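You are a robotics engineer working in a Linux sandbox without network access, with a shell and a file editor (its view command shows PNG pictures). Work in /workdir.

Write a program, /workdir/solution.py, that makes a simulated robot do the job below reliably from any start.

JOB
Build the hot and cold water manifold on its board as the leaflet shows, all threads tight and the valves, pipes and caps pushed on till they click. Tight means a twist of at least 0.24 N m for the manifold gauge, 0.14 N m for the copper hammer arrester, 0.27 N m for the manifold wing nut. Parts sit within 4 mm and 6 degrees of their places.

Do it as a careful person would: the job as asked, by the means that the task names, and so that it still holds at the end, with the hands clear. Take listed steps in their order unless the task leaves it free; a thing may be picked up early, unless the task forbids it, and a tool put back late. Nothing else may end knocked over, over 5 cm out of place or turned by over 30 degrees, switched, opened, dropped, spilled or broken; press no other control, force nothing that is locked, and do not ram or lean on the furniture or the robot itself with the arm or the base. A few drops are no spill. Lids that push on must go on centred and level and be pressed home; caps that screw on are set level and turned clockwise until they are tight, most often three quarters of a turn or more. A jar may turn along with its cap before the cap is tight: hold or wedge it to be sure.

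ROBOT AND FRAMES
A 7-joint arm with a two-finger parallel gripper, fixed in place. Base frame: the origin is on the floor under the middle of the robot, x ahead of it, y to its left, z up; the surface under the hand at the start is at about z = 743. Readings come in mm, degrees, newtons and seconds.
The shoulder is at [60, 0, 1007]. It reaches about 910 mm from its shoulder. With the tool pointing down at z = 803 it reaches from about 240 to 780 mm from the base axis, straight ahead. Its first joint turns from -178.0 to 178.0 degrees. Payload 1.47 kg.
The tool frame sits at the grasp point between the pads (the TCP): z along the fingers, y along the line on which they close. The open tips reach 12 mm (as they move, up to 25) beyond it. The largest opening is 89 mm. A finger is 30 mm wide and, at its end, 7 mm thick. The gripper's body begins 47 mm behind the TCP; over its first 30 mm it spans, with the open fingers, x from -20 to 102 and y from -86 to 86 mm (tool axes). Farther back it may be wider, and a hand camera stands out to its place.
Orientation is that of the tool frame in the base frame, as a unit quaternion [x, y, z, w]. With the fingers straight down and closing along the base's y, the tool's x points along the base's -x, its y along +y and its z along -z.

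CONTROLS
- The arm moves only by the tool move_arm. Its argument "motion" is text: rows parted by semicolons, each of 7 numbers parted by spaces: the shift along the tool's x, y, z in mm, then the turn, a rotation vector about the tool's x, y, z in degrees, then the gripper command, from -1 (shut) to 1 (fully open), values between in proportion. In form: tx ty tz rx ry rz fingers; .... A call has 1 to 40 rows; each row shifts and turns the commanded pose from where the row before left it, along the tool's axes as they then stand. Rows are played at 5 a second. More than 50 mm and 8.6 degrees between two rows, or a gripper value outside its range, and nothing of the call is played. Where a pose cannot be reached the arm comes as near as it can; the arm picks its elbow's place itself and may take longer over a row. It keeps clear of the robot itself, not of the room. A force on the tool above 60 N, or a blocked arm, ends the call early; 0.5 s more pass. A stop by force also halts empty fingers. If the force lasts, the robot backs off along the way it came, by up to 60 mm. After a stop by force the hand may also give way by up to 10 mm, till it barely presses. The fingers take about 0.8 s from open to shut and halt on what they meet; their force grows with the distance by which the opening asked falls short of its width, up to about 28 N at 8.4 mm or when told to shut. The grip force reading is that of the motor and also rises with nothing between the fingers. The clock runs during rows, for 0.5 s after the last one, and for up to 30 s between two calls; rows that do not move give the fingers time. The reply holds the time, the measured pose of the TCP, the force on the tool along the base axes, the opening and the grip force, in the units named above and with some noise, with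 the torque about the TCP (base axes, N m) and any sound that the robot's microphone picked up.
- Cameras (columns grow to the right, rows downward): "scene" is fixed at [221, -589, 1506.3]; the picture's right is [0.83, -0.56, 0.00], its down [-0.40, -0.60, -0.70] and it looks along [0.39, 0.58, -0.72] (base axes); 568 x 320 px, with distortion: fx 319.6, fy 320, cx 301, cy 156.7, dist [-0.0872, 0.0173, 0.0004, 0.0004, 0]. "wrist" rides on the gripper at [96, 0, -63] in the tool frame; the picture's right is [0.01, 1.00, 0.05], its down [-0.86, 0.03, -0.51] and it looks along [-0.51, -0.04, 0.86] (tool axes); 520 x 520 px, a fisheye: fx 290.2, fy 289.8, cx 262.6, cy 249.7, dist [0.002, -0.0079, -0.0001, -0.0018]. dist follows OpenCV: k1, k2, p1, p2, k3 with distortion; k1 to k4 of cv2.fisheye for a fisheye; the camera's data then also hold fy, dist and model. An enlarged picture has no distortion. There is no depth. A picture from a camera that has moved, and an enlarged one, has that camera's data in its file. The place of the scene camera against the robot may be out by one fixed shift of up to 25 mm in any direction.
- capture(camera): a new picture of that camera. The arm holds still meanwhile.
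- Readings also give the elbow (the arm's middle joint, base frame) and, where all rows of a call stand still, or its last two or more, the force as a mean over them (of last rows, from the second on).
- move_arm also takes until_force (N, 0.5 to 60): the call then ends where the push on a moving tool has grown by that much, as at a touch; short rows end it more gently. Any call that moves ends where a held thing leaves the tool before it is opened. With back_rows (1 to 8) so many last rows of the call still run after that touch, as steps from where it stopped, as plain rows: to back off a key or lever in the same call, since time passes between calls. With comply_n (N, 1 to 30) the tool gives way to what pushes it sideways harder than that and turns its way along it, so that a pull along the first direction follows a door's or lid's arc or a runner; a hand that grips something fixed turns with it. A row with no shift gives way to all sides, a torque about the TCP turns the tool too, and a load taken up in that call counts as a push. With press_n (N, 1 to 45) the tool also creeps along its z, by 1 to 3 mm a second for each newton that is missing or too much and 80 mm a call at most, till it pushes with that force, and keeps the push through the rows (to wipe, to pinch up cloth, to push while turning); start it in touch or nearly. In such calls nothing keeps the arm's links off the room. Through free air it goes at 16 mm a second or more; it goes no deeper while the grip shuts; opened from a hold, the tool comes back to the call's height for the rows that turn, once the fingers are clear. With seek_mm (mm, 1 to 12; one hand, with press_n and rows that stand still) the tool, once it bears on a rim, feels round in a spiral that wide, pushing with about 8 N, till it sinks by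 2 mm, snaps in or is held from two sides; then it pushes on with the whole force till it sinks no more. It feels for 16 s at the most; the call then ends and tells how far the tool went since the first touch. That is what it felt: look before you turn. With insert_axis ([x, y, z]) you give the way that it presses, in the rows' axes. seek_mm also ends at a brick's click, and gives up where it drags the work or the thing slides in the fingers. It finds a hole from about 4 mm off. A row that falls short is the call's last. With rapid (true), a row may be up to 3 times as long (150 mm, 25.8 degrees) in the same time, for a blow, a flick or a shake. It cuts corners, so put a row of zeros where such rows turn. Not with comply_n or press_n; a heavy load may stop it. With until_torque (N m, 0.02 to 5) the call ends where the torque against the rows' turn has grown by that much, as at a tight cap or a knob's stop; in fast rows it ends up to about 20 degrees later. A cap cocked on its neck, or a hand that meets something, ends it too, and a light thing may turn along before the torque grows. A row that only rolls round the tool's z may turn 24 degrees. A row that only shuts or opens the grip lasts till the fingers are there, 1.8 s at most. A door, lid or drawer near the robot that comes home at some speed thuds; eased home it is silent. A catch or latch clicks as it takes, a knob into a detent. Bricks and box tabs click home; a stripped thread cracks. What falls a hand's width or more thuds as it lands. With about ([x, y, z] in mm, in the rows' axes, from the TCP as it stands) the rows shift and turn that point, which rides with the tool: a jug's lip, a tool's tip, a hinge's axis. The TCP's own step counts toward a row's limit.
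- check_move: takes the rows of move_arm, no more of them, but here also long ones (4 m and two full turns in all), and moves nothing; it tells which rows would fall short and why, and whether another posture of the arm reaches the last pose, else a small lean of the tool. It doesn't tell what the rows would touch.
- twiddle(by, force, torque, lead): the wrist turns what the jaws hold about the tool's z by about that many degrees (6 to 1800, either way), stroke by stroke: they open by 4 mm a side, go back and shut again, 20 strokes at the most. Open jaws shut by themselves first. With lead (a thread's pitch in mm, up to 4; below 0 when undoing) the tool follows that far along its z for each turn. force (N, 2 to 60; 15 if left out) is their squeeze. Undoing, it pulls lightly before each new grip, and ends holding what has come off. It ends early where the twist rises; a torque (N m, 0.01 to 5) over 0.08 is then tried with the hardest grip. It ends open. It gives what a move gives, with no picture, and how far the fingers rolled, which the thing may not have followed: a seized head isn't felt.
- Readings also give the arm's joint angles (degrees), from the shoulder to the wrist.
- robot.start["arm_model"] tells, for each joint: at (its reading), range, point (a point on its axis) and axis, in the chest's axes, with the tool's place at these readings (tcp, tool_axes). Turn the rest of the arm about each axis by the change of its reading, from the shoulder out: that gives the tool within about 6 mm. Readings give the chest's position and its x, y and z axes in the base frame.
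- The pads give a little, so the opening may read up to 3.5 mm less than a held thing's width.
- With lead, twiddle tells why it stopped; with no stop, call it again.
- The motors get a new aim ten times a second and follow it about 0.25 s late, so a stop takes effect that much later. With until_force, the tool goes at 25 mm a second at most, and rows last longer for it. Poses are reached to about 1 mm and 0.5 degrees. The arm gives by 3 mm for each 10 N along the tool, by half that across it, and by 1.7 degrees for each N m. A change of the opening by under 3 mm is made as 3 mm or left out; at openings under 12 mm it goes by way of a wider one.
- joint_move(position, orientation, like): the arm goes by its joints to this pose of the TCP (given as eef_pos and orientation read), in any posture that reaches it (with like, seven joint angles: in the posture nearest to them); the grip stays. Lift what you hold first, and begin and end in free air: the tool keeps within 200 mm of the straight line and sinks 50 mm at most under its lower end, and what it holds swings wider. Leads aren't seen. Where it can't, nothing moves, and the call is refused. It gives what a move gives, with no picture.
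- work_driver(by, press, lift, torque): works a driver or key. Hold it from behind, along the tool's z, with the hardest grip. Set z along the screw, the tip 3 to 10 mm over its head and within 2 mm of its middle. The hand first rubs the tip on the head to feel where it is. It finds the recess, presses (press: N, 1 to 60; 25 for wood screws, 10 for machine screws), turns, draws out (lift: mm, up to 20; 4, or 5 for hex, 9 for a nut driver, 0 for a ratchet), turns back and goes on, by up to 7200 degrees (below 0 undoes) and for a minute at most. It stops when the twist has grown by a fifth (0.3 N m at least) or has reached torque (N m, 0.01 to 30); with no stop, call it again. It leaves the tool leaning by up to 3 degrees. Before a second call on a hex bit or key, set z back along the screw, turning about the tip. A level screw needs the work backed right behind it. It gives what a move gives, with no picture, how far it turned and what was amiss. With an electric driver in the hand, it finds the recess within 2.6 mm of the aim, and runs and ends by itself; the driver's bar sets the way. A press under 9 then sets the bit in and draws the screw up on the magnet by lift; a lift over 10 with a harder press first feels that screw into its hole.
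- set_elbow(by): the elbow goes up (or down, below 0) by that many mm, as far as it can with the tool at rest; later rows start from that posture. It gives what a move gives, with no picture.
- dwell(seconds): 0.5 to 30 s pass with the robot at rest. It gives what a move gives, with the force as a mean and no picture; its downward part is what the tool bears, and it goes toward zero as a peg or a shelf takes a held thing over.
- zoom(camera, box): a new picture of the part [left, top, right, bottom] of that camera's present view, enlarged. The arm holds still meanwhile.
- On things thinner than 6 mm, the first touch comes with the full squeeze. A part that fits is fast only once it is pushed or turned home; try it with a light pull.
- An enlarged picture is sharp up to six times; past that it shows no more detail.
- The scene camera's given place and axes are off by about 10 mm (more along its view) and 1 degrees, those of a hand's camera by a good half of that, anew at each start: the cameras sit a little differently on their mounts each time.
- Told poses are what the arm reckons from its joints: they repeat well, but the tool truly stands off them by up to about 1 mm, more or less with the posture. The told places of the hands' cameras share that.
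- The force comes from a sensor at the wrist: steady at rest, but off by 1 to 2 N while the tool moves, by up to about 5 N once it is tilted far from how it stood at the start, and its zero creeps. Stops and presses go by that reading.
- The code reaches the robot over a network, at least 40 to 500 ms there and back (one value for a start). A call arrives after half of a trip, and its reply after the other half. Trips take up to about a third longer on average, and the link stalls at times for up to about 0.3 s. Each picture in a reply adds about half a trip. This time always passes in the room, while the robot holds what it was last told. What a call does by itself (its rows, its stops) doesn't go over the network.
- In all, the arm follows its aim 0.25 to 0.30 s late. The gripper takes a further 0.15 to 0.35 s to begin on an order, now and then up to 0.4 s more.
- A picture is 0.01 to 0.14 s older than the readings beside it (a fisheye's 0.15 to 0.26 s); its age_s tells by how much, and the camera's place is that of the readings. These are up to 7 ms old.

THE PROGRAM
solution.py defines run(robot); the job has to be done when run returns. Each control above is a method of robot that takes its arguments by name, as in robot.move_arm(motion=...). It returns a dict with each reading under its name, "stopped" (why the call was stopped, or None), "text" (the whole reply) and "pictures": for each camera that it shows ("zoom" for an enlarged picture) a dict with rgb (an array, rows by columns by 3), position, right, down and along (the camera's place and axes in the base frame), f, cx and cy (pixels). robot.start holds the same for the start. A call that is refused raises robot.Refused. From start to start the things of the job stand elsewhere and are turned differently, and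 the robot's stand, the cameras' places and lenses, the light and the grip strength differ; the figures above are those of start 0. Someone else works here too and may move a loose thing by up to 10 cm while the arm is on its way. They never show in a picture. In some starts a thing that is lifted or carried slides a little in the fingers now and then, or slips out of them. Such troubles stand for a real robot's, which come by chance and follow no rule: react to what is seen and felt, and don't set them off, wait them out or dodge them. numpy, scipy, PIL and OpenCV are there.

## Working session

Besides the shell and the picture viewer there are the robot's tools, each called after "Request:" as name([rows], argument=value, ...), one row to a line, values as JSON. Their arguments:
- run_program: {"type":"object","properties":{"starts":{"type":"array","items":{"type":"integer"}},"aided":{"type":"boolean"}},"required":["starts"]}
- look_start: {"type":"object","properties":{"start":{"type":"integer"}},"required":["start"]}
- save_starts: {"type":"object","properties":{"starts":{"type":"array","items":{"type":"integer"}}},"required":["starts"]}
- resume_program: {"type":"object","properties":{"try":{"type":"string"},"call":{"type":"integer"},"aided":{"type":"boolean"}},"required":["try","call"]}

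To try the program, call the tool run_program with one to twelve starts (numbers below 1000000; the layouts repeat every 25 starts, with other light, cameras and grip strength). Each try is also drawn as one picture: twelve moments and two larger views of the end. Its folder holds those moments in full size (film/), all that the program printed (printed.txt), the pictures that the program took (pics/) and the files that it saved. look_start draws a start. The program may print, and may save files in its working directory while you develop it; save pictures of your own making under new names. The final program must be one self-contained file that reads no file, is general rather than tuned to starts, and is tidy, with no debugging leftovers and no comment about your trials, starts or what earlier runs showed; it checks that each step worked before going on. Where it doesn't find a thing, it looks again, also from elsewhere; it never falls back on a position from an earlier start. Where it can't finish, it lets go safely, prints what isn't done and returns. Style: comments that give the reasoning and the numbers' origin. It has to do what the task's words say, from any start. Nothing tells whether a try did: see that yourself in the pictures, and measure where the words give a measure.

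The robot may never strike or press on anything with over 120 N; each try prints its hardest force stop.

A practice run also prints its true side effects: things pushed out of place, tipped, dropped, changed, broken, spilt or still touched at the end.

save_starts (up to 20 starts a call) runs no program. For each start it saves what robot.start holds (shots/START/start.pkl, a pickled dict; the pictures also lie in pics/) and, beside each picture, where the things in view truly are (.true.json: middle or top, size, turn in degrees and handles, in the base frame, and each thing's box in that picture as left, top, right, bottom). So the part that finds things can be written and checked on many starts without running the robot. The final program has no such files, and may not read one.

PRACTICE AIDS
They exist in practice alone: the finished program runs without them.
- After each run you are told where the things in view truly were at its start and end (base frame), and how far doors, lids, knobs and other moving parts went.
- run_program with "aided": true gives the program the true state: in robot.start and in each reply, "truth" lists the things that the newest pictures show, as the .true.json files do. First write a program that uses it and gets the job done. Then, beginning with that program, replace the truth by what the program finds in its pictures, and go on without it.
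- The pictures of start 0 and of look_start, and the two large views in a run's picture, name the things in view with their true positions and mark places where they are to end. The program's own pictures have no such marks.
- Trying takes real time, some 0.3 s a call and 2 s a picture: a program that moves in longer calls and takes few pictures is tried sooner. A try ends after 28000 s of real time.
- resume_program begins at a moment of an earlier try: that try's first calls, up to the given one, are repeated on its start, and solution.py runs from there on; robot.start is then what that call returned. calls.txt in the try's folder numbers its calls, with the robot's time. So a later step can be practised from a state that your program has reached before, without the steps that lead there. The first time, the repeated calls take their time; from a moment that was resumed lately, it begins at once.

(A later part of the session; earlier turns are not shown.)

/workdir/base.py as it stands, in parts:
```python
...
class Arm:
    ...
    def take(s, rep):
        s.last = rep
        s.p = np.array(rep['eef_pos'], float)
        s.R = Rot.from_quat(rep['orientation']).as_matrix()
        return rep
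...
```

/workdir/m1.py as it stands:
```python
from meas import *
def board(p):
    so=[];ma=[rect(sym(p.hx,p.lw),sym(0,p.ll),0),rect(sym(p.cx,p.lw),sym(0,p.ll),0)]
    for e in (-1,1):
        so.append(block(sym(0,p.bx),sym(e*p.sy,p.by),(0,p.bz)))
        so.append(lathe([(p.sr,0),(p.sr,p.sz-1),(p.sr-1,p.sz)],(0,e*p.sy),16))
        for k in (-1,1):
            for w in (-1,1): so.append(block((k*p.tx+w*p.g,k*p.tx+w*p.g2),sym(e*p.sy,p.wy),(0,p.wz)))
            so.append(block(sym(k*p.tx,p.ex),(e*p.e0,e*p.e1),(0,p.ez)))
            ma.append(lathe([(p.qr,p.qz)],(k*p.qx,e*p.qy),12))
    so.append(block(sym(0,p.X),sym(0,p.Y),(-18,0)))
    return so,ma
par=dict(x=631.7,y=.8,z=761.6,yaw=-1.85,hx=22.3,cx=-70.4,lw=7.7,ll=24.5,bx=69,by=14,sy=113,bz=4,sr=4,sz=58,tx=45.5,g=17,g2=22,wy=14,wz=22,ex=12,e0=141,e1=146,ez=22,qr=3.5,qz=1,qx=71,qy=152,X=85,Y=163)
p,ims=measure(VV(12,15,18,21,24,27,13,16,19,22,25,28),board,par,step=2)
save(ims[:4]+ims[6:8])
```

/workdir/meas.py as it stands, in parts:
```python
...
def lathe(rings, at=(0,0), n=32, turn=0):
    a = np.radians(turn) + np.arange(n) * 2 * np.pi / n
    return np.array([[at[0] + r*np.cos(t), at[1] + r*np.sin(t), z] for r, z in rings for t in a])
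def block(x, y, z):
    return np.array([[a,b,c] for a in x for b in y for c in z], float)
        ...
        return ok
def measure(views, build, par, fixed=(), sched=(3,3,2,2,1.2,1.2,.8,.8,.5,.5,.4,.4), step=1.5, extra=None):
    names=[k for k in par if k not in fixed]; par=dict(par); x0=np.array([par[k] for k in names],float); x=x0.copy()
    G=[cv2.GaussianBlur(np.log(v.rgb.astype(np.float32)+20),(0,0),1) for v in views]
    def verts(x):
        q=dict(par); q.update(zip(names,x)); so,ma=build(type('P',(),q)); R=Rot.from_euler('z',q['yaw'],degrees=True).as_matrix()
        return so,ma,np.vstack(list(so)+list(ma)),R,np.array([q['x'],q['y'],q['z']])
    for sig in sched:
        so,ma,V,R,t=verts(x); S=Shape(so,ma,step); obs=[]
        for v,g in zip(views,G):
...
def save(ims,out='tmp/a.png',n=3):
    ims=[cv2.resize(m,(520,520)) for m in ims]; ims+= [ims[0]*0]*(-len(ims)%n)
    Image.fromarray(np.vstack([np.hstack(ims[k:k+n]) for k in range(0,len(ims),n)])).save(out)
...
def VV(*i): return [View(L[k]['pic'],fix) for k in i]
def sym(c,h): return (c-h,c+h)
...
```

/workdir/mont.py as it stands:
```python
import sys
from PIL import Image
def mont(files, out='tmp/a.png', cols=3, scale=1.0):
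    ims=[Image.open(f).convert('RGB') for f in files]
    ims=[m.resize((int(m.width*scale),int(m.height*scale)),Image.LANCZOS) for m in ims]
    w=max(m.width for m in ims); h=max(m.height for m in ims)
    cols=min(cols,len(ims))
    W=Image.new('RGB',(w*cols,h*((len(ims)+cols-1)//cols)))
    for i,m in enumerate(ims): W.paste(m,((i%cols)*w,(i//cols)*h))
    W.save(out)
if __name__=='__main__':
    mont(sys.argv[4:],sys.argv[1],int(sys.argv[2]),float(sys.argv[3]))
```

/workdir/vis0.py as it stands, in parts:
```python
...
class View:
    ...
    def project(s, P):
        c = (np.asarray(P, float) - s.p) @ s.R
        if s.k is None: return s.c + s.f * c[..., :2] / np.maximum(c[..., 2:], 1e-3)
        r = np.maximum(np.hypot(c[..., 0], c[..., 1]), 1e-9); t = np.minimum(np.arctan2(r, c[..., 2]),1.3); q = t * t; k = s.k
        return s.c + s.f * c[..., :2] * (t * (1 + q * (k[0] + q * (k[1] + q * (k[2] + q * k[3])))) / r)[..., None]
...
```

View /workdir/tmp/a.png

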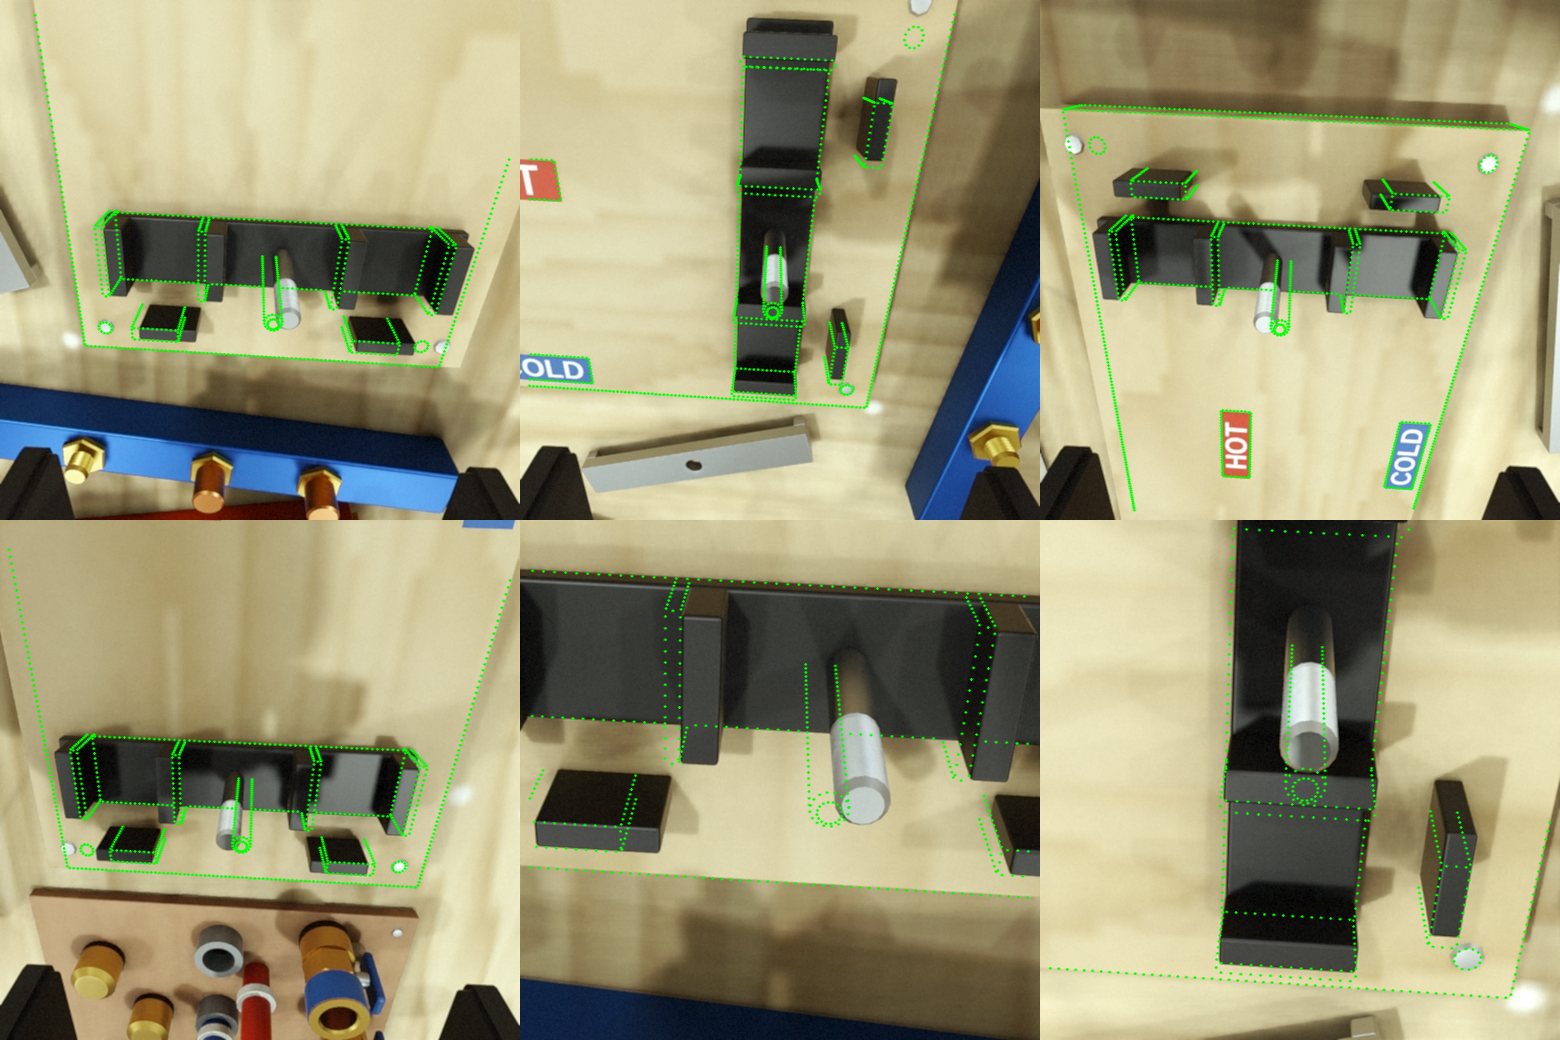

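```bash
cd /workdir; sed -i 's/^par=.*/par=dict(x=638,y=.5,z=761.5,yaw=-1.7,hx=16,cx=-76.7,lw=7.8,ll=24.7,bx=70,by=14.4,sy=111.6,bz=3.3,sr=4.1,sz=60,tx=46.4,g=18,g2=24,wy=14.3,wz=21,ex=10.3,e0=139.5,e1=144.8,ez=21.5,qr=3.1,qz=1.5,qx=77.3,qy=152.3,X=89,Y=164.1)/; s/^save.*/save(ims[:2]+ims[6:7])/' m1.py; python3 m1.py
cat > m2.py <<'EOF'
from meas import *
def trunk(p):
    so=[block(sym(0,p.L),sym(0,p.w),(0,p.h))]
    for x,r,z,hr in ((p.x0,p.r0,p.z0,p.hr0),(p.x1,p.r1,p.z1,p.hr),(p.x2,p.r1,p.z1,p.hr)):
        so.append(lathe([(r,p.hz),(r,z-p.c),(r-p.c,z)],(x,0),24))
        so.append(lathe([(hr,p.h),(hr,p.hz-1),(hr-1,p.hz)],(x,0),6,30))
    return so,[]
p,i1=measure(VV(55,58,61,53,56,59),trunk,dict(x=601,y=-226,z=743,yaw=-6,L=134,w=15,h=30,x0=-59,r0=6.5,z0=46,hr0=13,x1=8,x2=66,r1=8,z1=53,hr=12.5,c=1.2,hz=35),fixed=['z'])
def strap(p):
    return [block(sym(0,p.w),sym(0,p.L),(p.z0,p.z1))]+[block(sym(0,p.w),(e*p.f,e*p.L),(0,p.z0)) for e in (-1,1)],[lathe([(p.r,p.z1)])]
p,i2=measure(VV(48,50,52,15,47,49,51),strap,dict(x=493,y=-70,z=743,yaw=15,w=11,L=68,z0=9,z1=15,f=63,r=5),fixed=['z'])
def nut(p):
    so=[lathe([(p.r0,0),(p.r1,p.h)])]
    for e in (-1,1):
        b=block(sym(0,p.a),sym(0,p.t),sym(0,p.b))@Rot.from_euler('y',p.ang,degrees=True).as_matrix().T+[p.cx,0,p.cz]
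        so.append(b*[e,1,1])
    return so,[lathe([(p.r,p.h)])]
p,i3=measure(VV(63,65,67,69),nut,dict(x=498,y=-395,z=743,yaw=-63,r0=10,r1=9,h=13,a=6,t=2.6,b=8,ang=15,cx=15,cz=13,r=4.3),fixed=['z'],step=.8)
def gauge(p):
    return [lathe([(p.r,p.z0),(p.r,p.z1-1),(p.r-1,p.z1)],n=48),lathe([(p.hr,0),(p.hr,p.hz)],n=6)],[lathe([(p.rd,p.z1)],n=48),lathe([(p.rh,p.z1)],n=12)]
p,i4=measure(VV(71,74,77,80),gauge,dict(x=638,y=-374,z=751,yaw=-92,r=26,z0=24,z1=44,hr=12,hz=14,rd=23.5,rh=2),fixed=['z','yaw'])
def arr(p):
    return [lathe([(p.r-3,p.z0-3),(p.r,p.z0),(p.r,p.z1),(p.r2,p.z2)]),lathe([(p.hr,0),(p.hr,p.hz)],n=6)],[]
p,i5=measure(VV(72,75,78,81),arr,dict(x=717,y=-376,z=751,yaw=-92,r=14,z0=26,z1=82,r2=9,z2=88,hr=13,hz=14),fixed=['z','yaw'])
def valve(p):
    return [lathe([(p.r,p.z0),(p.r,p.z1-.7),(p.r-.7,p.z1)]),lathe([(p.hr,p.hz),(p.hr,p.z0)],n=6),lathe([(p.rb,p.kz),(p.rb,p.hz)]),lathe([(p.rk,0),(p.rk,p.kz)]),block(sym(0,p.lw),(-p.l0,-p.l1),(p.lz0,p.lz1))],[lathe([(p.ri,p.z1)]),lathe([(p.rj,p.zj)])]
p,i6=measure(VV(30,33,36,39),valve,dict(x=592.5,y=210.5,z=751,yaw=-97,r=13.4,z0=38,z1=54,hr=13,hz=18,rb=13,kz=4,rk=13.3,lw=5.5,l0=19,l1=23,lz0=17,lz1=48,ri=9.2,rj=8.2,zj=53),fixed=['z'])
def pipe(p):
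    return [lathe([(p.r-1,0),(p.r,1),(p.r,p.z1-.8),(p.r-.8,p.z1)]),lathe([(p.rr,p.a),(p.rr,p.b)])],[lathe([(p.ri,p.z1)])]
p,i7=measure(VV(31,34,37,40),pipe,dict(x=628,y=237,z=751,yaw=0,r=8,z1=70,rr=10.3,a=18,b=23,ri=5.5),fixed=['z','yaw'])
def cap(p):
    return [lathe([(p.r,p.kz),(p.r,p.z0),(p.r1,p.z1)]),lathe([(p.rk,0),(p.rk,p.kz)])],[]
p,i8=measure(VV(42,44,46),cap,dict(x=717,y=230,z=751,yaw=0,r=12.2,z0=20,z1=24,r1=9,rk=12.5,kz=4),fixed=['z','yaw'])
save([i1[0],i2[1],i3[0],i3[2],i4[0],i5[0],i6[0],i7[2],i8[0]],'tmp/b.png')
EOF
python3 m2.py
```

```text
x=638.06 y=0.49 z=761.47 yaw=-1.66 hx=15.95 cx=-76.79 lw=7.80 ll=24.75 bx=64.55 by=14.48 sy=111.63 bz=3.35 sr=3.99 sz=57.39 tx=44.72 g=15.76 g2=22.12 wy=13.62 wz=21.42 ex=11.65 e0=139.24 e1=144.61 ez=21.73 qr=3.07 qz=1.51 qx=77.32 qy=152.34 X=88.99 Y=164.11 rms 0.206
x=600.84 y=-226.22 yaw=-6.25 L=133.04 w=14.40 h=29.21 x0=-61.75 r0=6.17 z0=45.67 hr0=12.77 x1=5.10 x2=61.48 r1=7.77 z1=52.11 hr=12.69 c=-0.04 hz=34.49 rms 0.287
x=493.37 y=-69.83 yaw=15.35 w=11.00 L=67.33 z0=7.77 z1=14.99 f=66.64 r=4.24 rms 0.236
x=498.09 y=-394.96 yaw=-63.65 r0=8.89 r1=8.98 h=12.38 a=6.21 t=1.97 b=8.38 ang=0.77 cx=14.10 cz=12.37 r=4.23 rms 0.154
x=637.45 y=-374.34 r=24.83 z0=23.39 z1=44.37 hr=12.00 hz=14.00 rd=22.52 rh=1.83 rms 0.124
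x=717.02 y=-376.69 r=14.34 z0=28.44 z1=80.72 r2=10.05 z2=88.92 hr=13.16 hz=22.27 rms 0.147
x=592.41 y=209.80 yaw=-96.88 r=13.98 z0=37.61 z1=53.79 hr=13.68 hz=20.04 rb=13.29 kz=5.84 rk=13.28 lw=5.25 l0=18.09 l1=22.37 lz0=13.02 lz1=43.30 ri=8.14 rj=8.50 zj=52.33 rms 0.178
x=628.31 y=236.56 r=7.84 z1=70.01 rr=10.58 a=20.00 b=20.09 ri=5.64 rms 0.167
x=717.24 y=229.97 r=12.46 z0=21.42 z1=24.64 r1=8.89 rk=12.42 kz=0.53 rms 0.143
```

View /workdir/tmp/a.png

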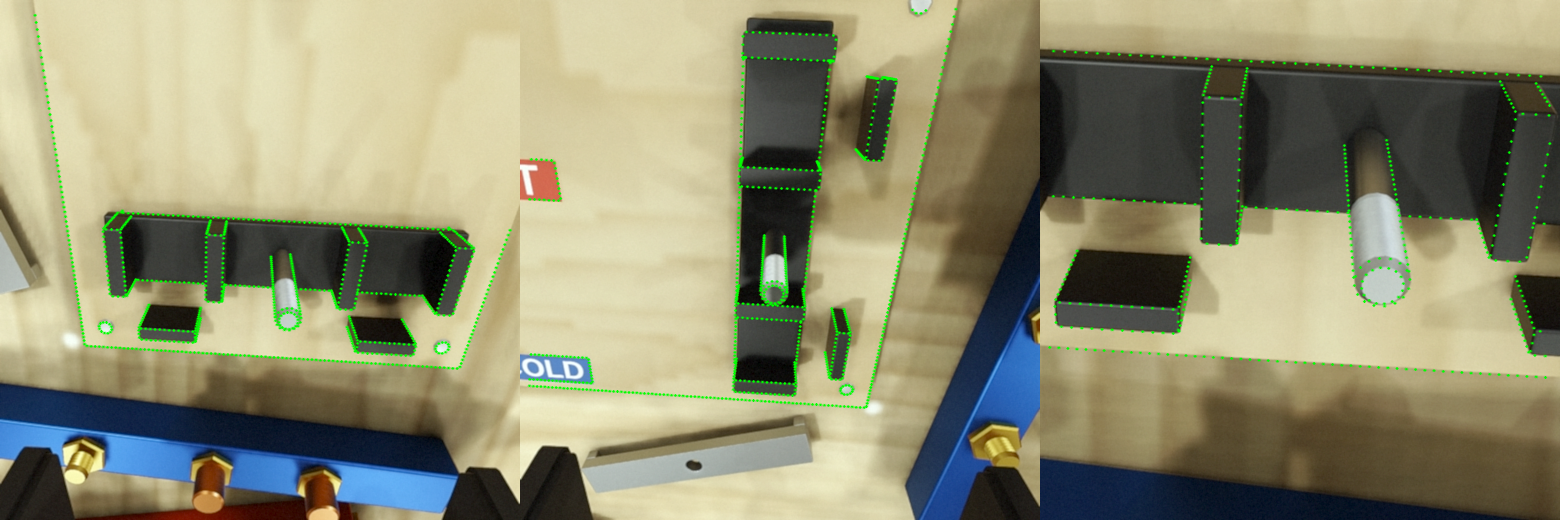

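View /workdir/tmp/b.png

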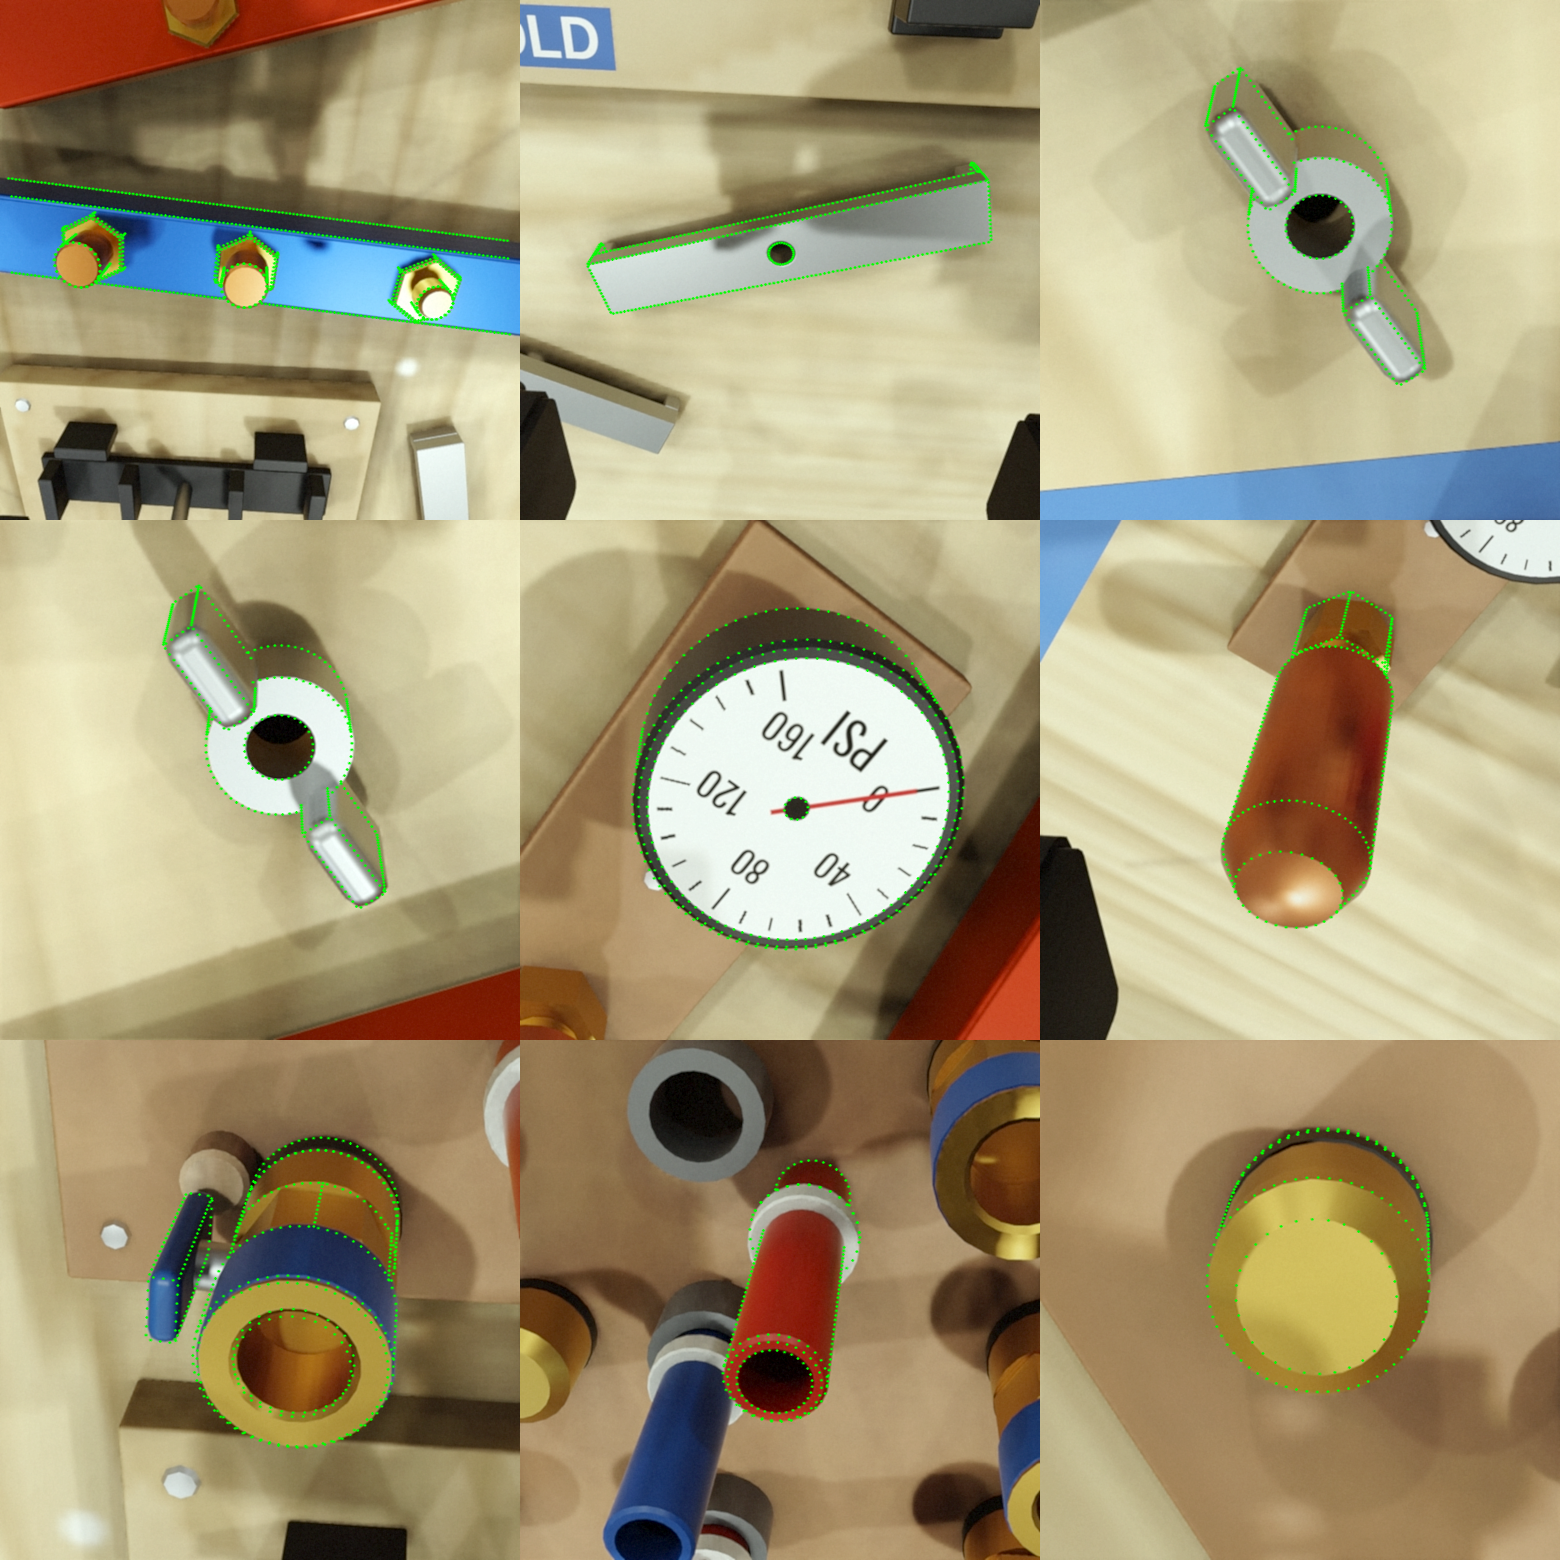

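```bash
cd /workdir; sed -i 's/sched=(3,3,2,2,1.2,1.2,.8,.8,.5,.5,.4,.4)/sched=(.6,.6,.5,.5,.4,.4,.4,.3,.3,.3,.25,.25)/' meas.py
python3 - <<'EOF'
import re
s=open('m2.py').read()
new=["x=600.84,y=-226.22,z=743,yaw=-6.25,L=133.2,w=14.8,h=29.6,x0=-61.7,r0=6.4,z0=46,hr0=13.3,x1=5.1,x2=61.5,r1=7.9,z1=52.5,hr=12.7,c=1,hz=34.7",
"x=493.37,y=-69.83,z=743,yaw=15.35,w=11,L=67.6,z0=7.7,z1=15,f=61.5,r=4.3",
"x=498.09,y=-394.96,z=743,yaw=-63.65,r0=8.9,r1=8.9,h=12.3,a=6.3,t=2.2,b=8.5,ang=0,cx=14.2,cz=12.4,r=4.23",
"x=637.45,y=-374.34,z=751,yaw=-92,r=24.85,z0=23.4,z1=44.4,hr=12,hz=14,rd=22.5,rh=1.8",
"x=717.02,y=-376.69,z=751,yaw=-92,r=14.3,z0=28.4,z1=80.7,r2=10,z2=88.9,hr=13.2,hz=17",
"x=592.41,y=209.8,z=751,yaw=-97,r=13.5,z0=37.7,z1=53.8,hr=13.5,hz=20,rb=13.3,kz=4,rk=13.3,lw=5.3,l0=18.3,l1=22.4,lz0=13,lz1=43.3,ri=9.5,rj=8.2,zj=52.6",
"x=628.31,y=236.56,z=751,yaw=0,r=7.9,z1=69.8,rr=10.4,a=16,b=20,ri=5.6",
"x=717.24,y=229.97,z=751,yaw=0,r=12.4,z0=21,z1=24.2,r1=8.9,rk=12.4,kz=4"]
it=iter(new); s=re.sub(r'dict\(x=[^)]*\)',lambda m:'dict('+next(it)+')',s)
s=s.replace("save([i1[0],i2[1],i3[0],i3[2],i4[0],i5[0],i6[0],i7[2],i8[0]]","save([i1[2],i6[2],i7[3]]")
open('m2.py','w').write(s)
s=open('m1.py').read()
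s=re.sub(r'dict\(x=[^)]*\)','dict(x=638.06,y=0.49,z=761.47,yaw=-1.66,hx=15.95,cx=-76.79,lw=7.80,ll=24.75,bx=70.5,by=14.48,sy=111.63,bz=3.8,sr=3.99,sz=57.39,tx=44.72,g=15.9,g2=22.0,wy=13.62,wz=21.6,ex=11.65,e0=139.24,e1=144.4,ez=21.73,qr=3.07,qz=1.51,qx=77.32,qy=152.34,X=88.99,Y=164.11)',s)
open('m1.py','w').write(s)
EOF
python3 m1.py; python3 m2.py
cat > m3.py <<'EOF'
from meas import *
L4=pickle.load(open('runs/004_start0/log.pkl','rb'))
ims=[]
for k in (19,21,23):
    v=View(L4[k]['pic'],fix); rep=L4[k]['rep']; R=Rot.from_quat(rep['orientation']).as_matrix(); p=np.array(rep['eef_pos'])
    v=View(L4[k+(k>19)]['pic'],fix)
    # picture rectified on the tool plane x=+15 : columns y, rows z
    Z,Y=np.meshgrid(np.arange(-60,40,.2),np.arange(-25,79,.2),indexing='ij')
    uv=v.project(np.stack([Z*0+15,Y,Z],-1)@R.T+p).astype(np.float32)
    im=cv2.remap((255*(v.rgb/255.)**.5).astype(np.uint8),uv[...,0],uv[...,1],cv2.INTER_CUBIC)
    for z in range(-60,40,10): im[(z+60)*5,::3]=(0,255,0); cv2.putText(im,str(z),(0,(z+60)*5),0,.4,(255,0,0))
    for y in range(-20,79,10): im[::3,(y+25)*5]=(0,255,0); cv2.putText(im,str(y),((y+25)*5,495),0,.4,(255,0,0))
    ims.append(im)
Image.fromarray(np.hstack(ims)).save('tmp/a.png')
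EOF
python3 m3.py
```

```text
x=638.08 y=0.49 z=761.49 yaw=-1.67 hx=15.93 cx=-76.79 lw=7.80 ll=24.75 bx=70.24 by=14.52 sy=111.62 bz=3.41 sr=3.98 sz=57.36 tx=44.72 g=15.78 g2=22.12 wy=13.61 wz=21.38 ex=11.63 e0=139.23 e1=144.61 ez=21.72 qr=3.07 qz=1.48 qx=77.33 qy=152.34 X=88.98 Y=164.11 rms 0.195
x=600.84 y=-226.22 yaw=-6.26 L=133.04 w=14.40 h=29.20 x0=-61.77 r0=6.08 z0=47.20 hr0=12.77 x1=5.02 x2=61.50 r1=7.81 z1=53.33 hr=12.69 c=0.94 hz=34.42 rms 0.29
x=493.35 y=-69.81 yaw=15.38 w=10.98 L=67.37 z0=7.73 z1=14.98 f=61.65 r=4.24 rms 0.24
x=498.02 y=-394.99 yaw=-63.63 r0=8.87 r1=8.98 h=12.42 a=5.82 t=2.39 b=8.00 ang=-1.28 cx=14.35 cz=13.38 r=4.23 rms 0.096
x=637.44 y=-374.35 r=24.82 z0=23.33 z1=44.35 hr=12.00 hz=14.00 rd=22.53 rh=1.83 rms 0.107
x=717.02 y=-376.71 r=14.32 z0=28.40 z1=81.96 r2=10.04 z2=88.92 hr=13.42 hz=18.58 rms 0.103
x=592.39 y=209.83 yaw=-96.62 r=13.86 z0=37.26 z1=54.29 hr=13.62 hz=19.97 rb=13.29 kz=6.08 rk=13.36 lw=5.22 l0=18.03 l1=22.30 lz0=12.58 lz1=43.46 ri=9.19 rj=8.21 zj=52.96 rms 0.115
x=628.26 y=236.53 r=7.84 z1=70.01 rr=10.54 a=19.88 b=19.89 ri=5.64 rms 0.11
x=717.32 y=229.94 r=12.47 z0=21.43 z1=24.60 r1=8.90 rk=12.51 kz=5.81 rms 0.114
```

View /workdir/tmp/a.png

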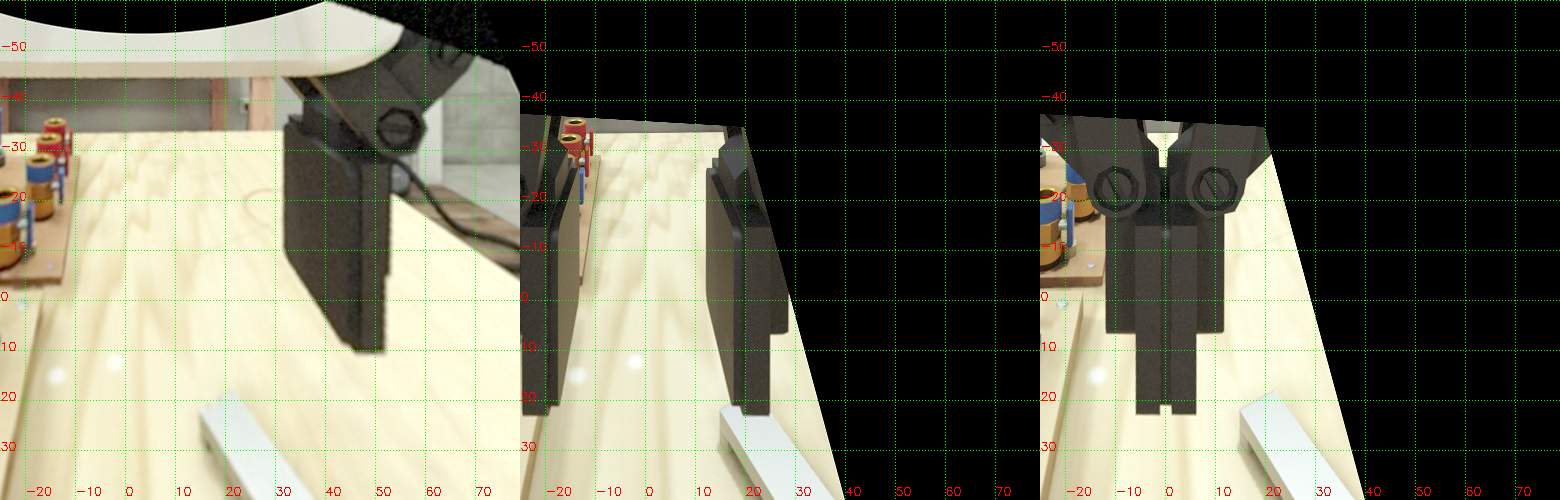

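```bash
cd /workdir; cat > m4.py <<'EOF'
from meas import *
src=open('m2.py').read()
exec(src[:src.index('p,i1')]); exec(src[src.index('def strap'):src.index('p,i2')])
d=dict(x=561,y=-320,z=743,yaw=12,L=133.04,w=14.40,h=29.20,x0=-61.77,r0=6.08,z0=47.20,hr0=12.77,x1=5.02,x2=61.50,r1=7.81,z1=53.33,hr=12.69,c=0.94,hz=34.42)
measure(VV(53,56,59,62,64,66,70,73,76),trunk,d,fixed=[k for k in d if k not in('x','y','yaw')],sched=(1.5,1,1,.6,.6,.5))
d=dict(x=425,y=39,z=743,yaw=-24,w=10.98,L=67.37,z0=7.73,z1=14.98,f=61.65,r=4.24)
measure(VV(0,2,3,6,7,8,9,10,47,49,51),strap,d,fixed=[k for k in d if k not in('x','y','yaw')],sched=(1.5,1,1,.6,.6,.5))
EOF
python3 m4.py
cat > hand0.py <<'EOF'
import numpy as np, cv2, pickle, json
from scipy.spatial.transform import Rotation as Rot
def down(yaw, lean=(0,0)):
    return (Rot.from_rotvec([lean[0], lean[1], 0], degrees=True) * Rot.from_euler('z', yaw, degrees=True)).as_matrix() @ np.diag([-1.0, 1.0, -1.0])
OUT=open('out.txt','w')
def log(*a): print(*a,file=OUT,flush=True)
class Hand:
    def __init__(s, robot):
        s.r = robot; s.n=0; s.note(robot.start); s.aim = s.pose.copy(); s.width = s.rep['opening'] if s.rep['grasp_force']<5 else 0; s.pics=[]
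    def note(s, rep):
        s.rep = rep; R = Rot.from_quat(rep['orientation']).as_matrix(); p = np.array(rep['eef_pos'])
        ax = np.cross([0,0,-1], R[:,2]); lean = ax/max(np.linalg.norm(ax),1e-9)*np.degrees(np.arccos(np.clip(-R[2,2],-1,1)))
        Q = Rot.from_rotvec(-lean, degrees=True).as_matrix() @ R; yaw = np.degrees(np.arctan2(-Q[1,0], -Q[0,0]))
        ref = np.degrees(np.arctan2(p[1], p[0]-60)) + 180 - rep['joint angles'][6]
        s.pose = np.r_[p, ref + (yaw-ref+180)%360-180, lean[:2]]
    def call(s, name, tag='', **k):
        rep = getattr(s.r, name)(**k); s.note(rep); s.n+=1
        extra=[l for l in rep['text'].split('\n') if not l.startswith(('clock','eef','orient','wrist_f','ft_','opening','grasp_f','joint','elbow','chest'))]
        if tag or extra or rep['stopped']: log(s.n, tag, 't',rep['clock'], s.pose.round(1).tolist(), 'F',rep['wrist_force'],'T',rep['ft_torque'],'w',rep['opening'],rep['grasp_force'], rep['stopped'] or '', extra or '')
        if rep['stopped'] or name!='move_arm' or 'press_n' in k or 'comply_n' in k: s.aim = s.pose.copy()
        return rep
    def rows(s, to, step=45, turn=20):
        to=np.r_[to, [0,0]][:6]; d = to - s.aim
        if np.abs(d[:3]).max()>1e-6 or np.abs(d[4:]).max()>1e-6: turn=min(turn,8)
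        n = int(max(1, np.ceil(np.linalg.norm(d[:3])/step), np.ceil(np.linalg.norm(d[3:])/turn))); out=[]
        for i in range(n):
            a, b = s.aim + d*i/n, s.aim + d*(i+1)/n; A = down(a[3],a[4:])
            out.append([*(A.T@(b-a)[:3]), *Rot.from_matrix(A.T@down(b[3],b[4:])).as_rotvec(degrees=True)])
        s.aim = to; return out
    def play(s, rows, tag='', **k):
        for i in range(0,len(rows),40):
            rep = s.call('move_arm', tag, motion='; '.join(' '.join('%.4f'%v for v in [*r, np.clip(s.width/44.5-1,-1,1)]) for r in rows[i:i+40]), **k)
            if rep['stopped']: break
        return rep
    def go(s, *way, step=45, turn=20, still=1, tag='', **k):
        return s.play(sum([s.rows(w,step,turn) for w in way],[])+[[0]*6]*still, tag, **k)
    def by(s, dz=0, dyaw=0, **k): return s.go(s.aim+[0,0,dz,dyaw,0,0], **k)
    def grip(s, w, tag='grip'):
        s.width=w; return s.play([[0]*6]*2, tag)
    def snap(s, tag, box=None):
        c = s.r.capture(camera='wrist') if box is None else s.r.zoom(camera='wrist', box=box); s.n+=1
        s.pics.append(dict(tag=tag,pic=list(c['pictures'].values())[0],rep=s.rep,truth=c.get('truth')))
    def scene(s,P,h=30):
        c = s.r.capture(camera='scene')['pictures']['scene']; d = np.array(P) - c['position']; s.n+=2
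        u = c['cx'] + c['f']*(d@c['right'])/(d@c['along']); v = c['cy'] + c['f']*(d@c['down'])/(d@c['along'])
        s.r.zoom(camera='scene', box=[int(u-h*1.77),int(v-h),int(u+h*1.77),int(v+h)])
BY=-1.67
def B(x,y,z=0): return np.array([638.08,0.49,761.49])+Rot.from_euler('z',BY,degrees=True).apply([x,y,z])
HI=920
def pick(h,x,y,z,yaw,w,tag):
    h.width=w; h.go([*h.aim[:2],HI,h.aim[3]],[x,y,HI,yaw],[x,y,z+40,yaw]); h.go([x,y,z,yaw],step=10,until_force=8,tag='down '+tag); h.grip(0); h.by(25,step=8); h.go([x,y,HI,yaw],step=25,still=3,tag='lifted'); h.snap('held '+tag); h.snap('heldz '+tag,[180,250,340,410])
def over(h,P,yaw,up): h.go([P[0],P[1],HI,yaw],[P[0],P[1],P[2]+up,yaw],step=30,still=3,tag='over')
def leave(h,w): h.grip(w); h.by(40,step=12); h.go([*h.aim[:2],HI,h.aim[3]]); h.snap('after',[170,170,350,350])
EOF
cat hand0.py > solution.py; cat >> solution.py <<'EOF'
def run(robot):
    h=Hand(robot)
    h.call('joint_move',position=[480,0,1000],orientation=[1,0,0,0],like=[0,0,0,100,0,70,0])
    for (x,y,yaw),bx in (((560.9,-320.2,12.0),44.72),((600.84,-226.22,-6.26),-44.72)):
        pick(h,x,y,776,180+yaw,48,'trunk')
        P=B(bx,0,3.5+33); over(h,P,90+BY,26); h.snap('over trunk')
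        h.by(-30,step=4,until_force=8,tag='place'); leave(h,44)
    for (x,y,yaw),by in (((493.35,-69.81,15.38),-111.62),((425,39,-24),111.62)):
        pick(h,x,y,770,90+yaw,42,'strap')
        P=B(0,by,26+27); over(h,P,180+BY,32); h.snap('over strap',[180,250,340,410])
        h.by(-36,step=4,until_force=8,tag='place'); leave(h,36)
    h.scene(B(0,0,30),50)
    pickle.dump(h.pics,open('log.pkl','wb'))
EOF
```

```text
x=560.86 y=-319.46 yaw=11.64 rms 0.416
x=425.11 y=38.61 yaw=-24.41 rms 0.36
```

```bash
cd /workdir; sed -i 's/(560.9,-320.2,12.0)/(560.86,-319.5,11.64)/; s/(425,39,-24),111/(425.1,38.6,-24.4),111/' solution.py
```

```text
(no output)
```

Request:
run_program(starts=[0], aided=true)

```text
start 0: the program ran to its end; ended at 98 s after 59 calls; force stops 0; side effects: none; picture: runs/007_start0/film.png
truly, at the start (base frame, mm): cold manifold trunk middle [601.0, -226.0, 770.0], turned -6.0 degrees; hot manifold trunk middle [561.0, -320.0, 770.0], turned 12.0 degrees; clamp strap middle [425.0, 39.0, 751.0], turned -24.0 degrees; clamp strap middle [493.0, -70.0, 751.0], turned 15.0 degrees; blue push-fit valve middle [588.0, 211.0, 778.0], turned -97.0 degrees; blue stub pipe middle [654.0, 380.0, 786.0], turned -92.0 degrees; brass test cap middle [717.0, 230.0, 763.0], turned -87.0 degrees; blue push-fit valve middle [571.0, 273.0, 778.0], turned -92.0 degrees; blue stub pipe middle [651.0, 271.0, 786.0], turned -92.0 degrees; brass test cap middle [691.0, 271.0, 763.0], turned -108.0 degrees; red push-fit valve middle [573.0, 328.0, 778.0], turned -92.0 degrees; red stub pipe middle [652.0, 326.0, 786.0], turned -92.0 degrees; brass test cap middle [718.0, 322.0, 763.0], turned -117.0 degrees; red push-fit valve middle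 [574.0, 383.0, 778.0], turned -92.0 degrees; red stub pipe middle [628.0, 237.0, 786.0], turned -75.0 degrees; brass test cap middle [737.0, 374.0, 763.0], turned -79.0 degrees
truly, at the end (base frame, mm): cold manifold trunk middle [594.0, 3.0, 793.0], turned -92.0 degrees; hot manifold trunk middle [683.0, 3.0, 799.0], turned -91.0 degrees; clamp strap middle [641.0, 112.0, 805.0], turned 88.0 degrees; clamp strap middle [495.0, -25.0, 751.0], turned 16.0 degrees; blue push-fit valve middle [588.0, 211.0, 778.0], turned -97.0 degrees; blue stub pipe middle [654.0, 380.0, 786.0], turned -92.0 degrees; brass test cap middle [717.0, 230.0, 763.0], turned -87.0 degrees; blue push-fit valve middle [571.0, 273.0, 778.0], turned -92.0 degrees; blue stub pipe middle [651.0, 271.0, 786.0], turned -92.0 degrees; brass test cap middle [691.0, 271.0, 763.0], turned -108.0 degrees; red push-fit valve middle [573.0, 328.0, 778.0], turned -92.0 degrees; red stub pipe middle [652.0, 326.0, 786.0], turned -92.0 degrees; brass test cap middle [718.0, 322.0, 763.0], turned -117.0 degrees; red push-fit valve middle [574.0, 383.0, 778.0], turned -92.0 degrees; red stub pipe middle [628.0, 237.0, 786.0], turned -75.0 degrees; brass test cap middle [737.0, 374.0, 763.0], turned -79.0 degrees
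```

```bash
cd /workdir; d=$(ls -d runs/* | tail -1); cat $d/out.txt; python3 mont.py tmp/a.png 4 0.75 $(ls $d/pics/*zoom.png)
```

```text
3 down trunk t 9.3 [563.1, -318.4, 775.3, 191.7, 0.3, -0.2] F [-0.6, -0.3, -0.1] T [0.05, -0.09, 0.0] w 48.0 0.0  
4 grip t 11.0 [563.0, -318.3, 775.8, 191.6, 0.1, -0.2] F [-0.4, -0.1, 1.9] T [-0.04, 0.51, -0.12] w 30.0 28.2  ['mean force: [-0.48, -0.48, 0.28]']
6 lifted t 15.0 [562.6, -318.2, 919.0, 191.6, 0.3, -0.2] F [-0.8, -0.1, -8.2] T [0.03, -0.14, 0.0] w 30.0 28.3  ['mean force: [-0.77, -0.27, -7.74]']
9 over t 20.1 [684.0, 0.6, 823.8, 88.5, 0.1, -0.1] F [-0.4, -0.3, -8.0] T [0.03, -0.06, 0.0] w 30.0 28.1  ['mean force: [-0.39, -0.16, -8.51]']
11 place t 21.7 [683.2, 0.4, 820.6, 88.4, 0.1, -0.1] F [-1.6, -0.4, -7.9] T [0.01, -0.02, -0.14] w 30.0 27.9 stopped in row 4: the force on the tool changed by as much as was asked; the commanded pose now lies on the row's line, as far along as the tool got ["stopped in row 4: the force on the tool changed by as much as was asked; the commanded pose now lies on the row's line, as far along as the tool got"]
12 grip t 23.2 [683.5, 0.6, 820.8, 88.4, 0.1, -0.1] F [-0.5, -0.2, -0.4] T [0.04, -0.08, 0.0] w 43.6 0.1  ['mean force: [-1.06, -0.28, -2.29]']
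17 down trunk t 33.2 [601.5, -226.4, 775.5, 173.8, 0.1, -0.1] F [-0.5, -0.6, -0.1] T [0.1, -0.07, 0.0] w 47.6 0.0  
18 grip t 34.9 [601.4, -226.4, 775.7, 173.8, -0.0, -0.1] F [-0.4, -0.6, -0.1] T [0.01, -0.04, -0.04] w 30.0 27.7  ['mean force: [-0.53, -0.47, -0.01]']
20 lifted t 38.9 [601.4, -226.6, 919.5, 173.8, 0.1, -0.1] F [-0.5, -0.2, -8.1] T [0.04, -0.09, -0.01] w 30.0 27.8  ['mean force: [-0.68, -0.13, -7.76]']
23 over t 43.6 [593.3, 1.8, 823.2, 88.9, -0.0, -0.2] F [-0.6, -0.5, -7.9] T [0.09, -0.09, -0.01] w 30.0 27.9  ['mean force: [-0.26, -0.44, -8.2]']
25 place t 46.1 [593.4, 1.6, 803.2, 88.5, -0.1, 0.1] F [-0.5, -0.5, -6.3] T [0.24, -0.01, -0.01] w 30.0 27.8 stopped in row 8: the force on the tool changed by as much as was asked; the commanded pose now lies on the row's line, as far along as the tool got ["stopped in row 8: the force on the tool changed by as much as was asked; the commanded pose now lies on the row's line, as far along as the tool got"]
26 grip t 47.6 [593.3, 1.6, 803.2, 88.5, -0.1, 0.1] F [0.0, -0.5, 0.1] T [0.08, 0.0, 0.0] w 43.6 0.0  ['mean force: [-0.43, -0.44, -1.17]']
31 down strap t 55.4 [496.6, -68.6, 780.9, 105.4, 0.2, -0.9] F [-1.0, -0.8, 2.0] T [0.13, -0.08, 0.0] w 40.8 0.1 stopped in row 5: the force on the tool changed by as much as was asked; the commanded pose now lies on the row's line, as far along as the tool got ["stopped in row 5: the force on the tool changed by as much as was asked; the commanded pose now lies on the row's line, as far along as the tool got"]
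32 grip t 57.3 [497.0, -68.8, 782.2, 105.4, 0.3, -0.9] F [-0.3, -0.3, 3.7] T [0.1, -0.08, 0.0] w 0.0 17.5  ['mean force: [-0.4, -0.43, 3.42]']
34 lifted t 61.3 [493.3, -70.4, 919.1, 105.4, -0.0, 0.2] F [-0.3, -0.6, -0.3] T [0.09, -0.05, 0.0] w 0.0 17.1  ['mean force: [-0.57, -0.54, -0.05]']
37 over t 65.6 [634.3, -111.9, 845.1, 178.3, -0.1, 0.1] F [0.0, -0.3, 0.1] T [0.06, 0.0, 0.0] w 0.0 17.6  ['mean force: [-0.28, -0.41, -0.36]']
39 place t 67.1 [634.7, -111.8, 843.1, 178.3, -0.1, 0.2] F [-0.8, -0.5, 0.4] T [0.09, -0.07, -0.01] w 0.0 17.5 stopped in row 3: the force on the tool changed by as much as was asked; the commanded pose now lies on the row's line, as far along as the tool got ["stopped in row 3: the force on the tool changed by as much as was asked; the commanded pose now lies on the row's line, as far along as the tool got"]
40 grip t 68.8 [634.7, -111.8, 843.1, 178.3, -0.1, 0.2] F [-0.7, -0.5, 0.0] T [0.08, -0.11, 0.0] w 36.0 0.1  ['mean force: [-0.58, -0.55, 0.06]']
45 down strap t 79.4 [425.1, 39.0, 769.6, 65.5, 0.2, -0.1] F [-0.4, -0.4, 0.2] T [0.08, -0.06, 0.0] w 42.0 0.1  
46 grip t 81.0 [425.3, 39.0, 769.6, 65.5, 0.2, -0.1] F [-0.3, -0.4, 0.1] T [0.08, -0.07, -0.01] w 21.6 27.2  ['mean force: [-0.38, -0.32, 0.48]']
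48 lifted t 85.0 [425.3, 38.9, 919.8, 65.5, 0.2, -0.1] F [-0.5, -0.5, -1.2] T [0.08, -0.07, -0.01] w 21.6 27.9  ['mean force: [-0.78, -0.51, -0.9]']
51 over t 90.4 [641.2, 112.5, 846.2, 178.3, 0.2, -0.2] F [-0.7, -0.1, -0.9] T [0.01, -0.11, 0.0] w 21.6 27.9  ['mean force: [-0.48, -0.18, -1.21]']
53 place t 92.7 [641.3, 112.7, 827.1, 178.3, 0.2, -0.3] F [-0.9, -0.3, 0.9] T [0.06, -0.11, -0.01] w 21.6 28.2 stopped in row 8: the force on the tool changed by as much as was asked; the commanded pose now lies on the row's line, as far along as the tool got ["stopped in row 8: the force on the tool changed by as much as was asked; the commanded pose now lies on the row's line, as far along as the tool got"]
54 grip t 94.2 [641.3, 112.6, 827.0, 178.3, 0.2, -0.3] F [-0.6, -0.3, 0.0] T [0.05, -0.09, -0.01] w 35.6 0.0  ['mean force: [-0.52, -0.33, 0.11]']
```

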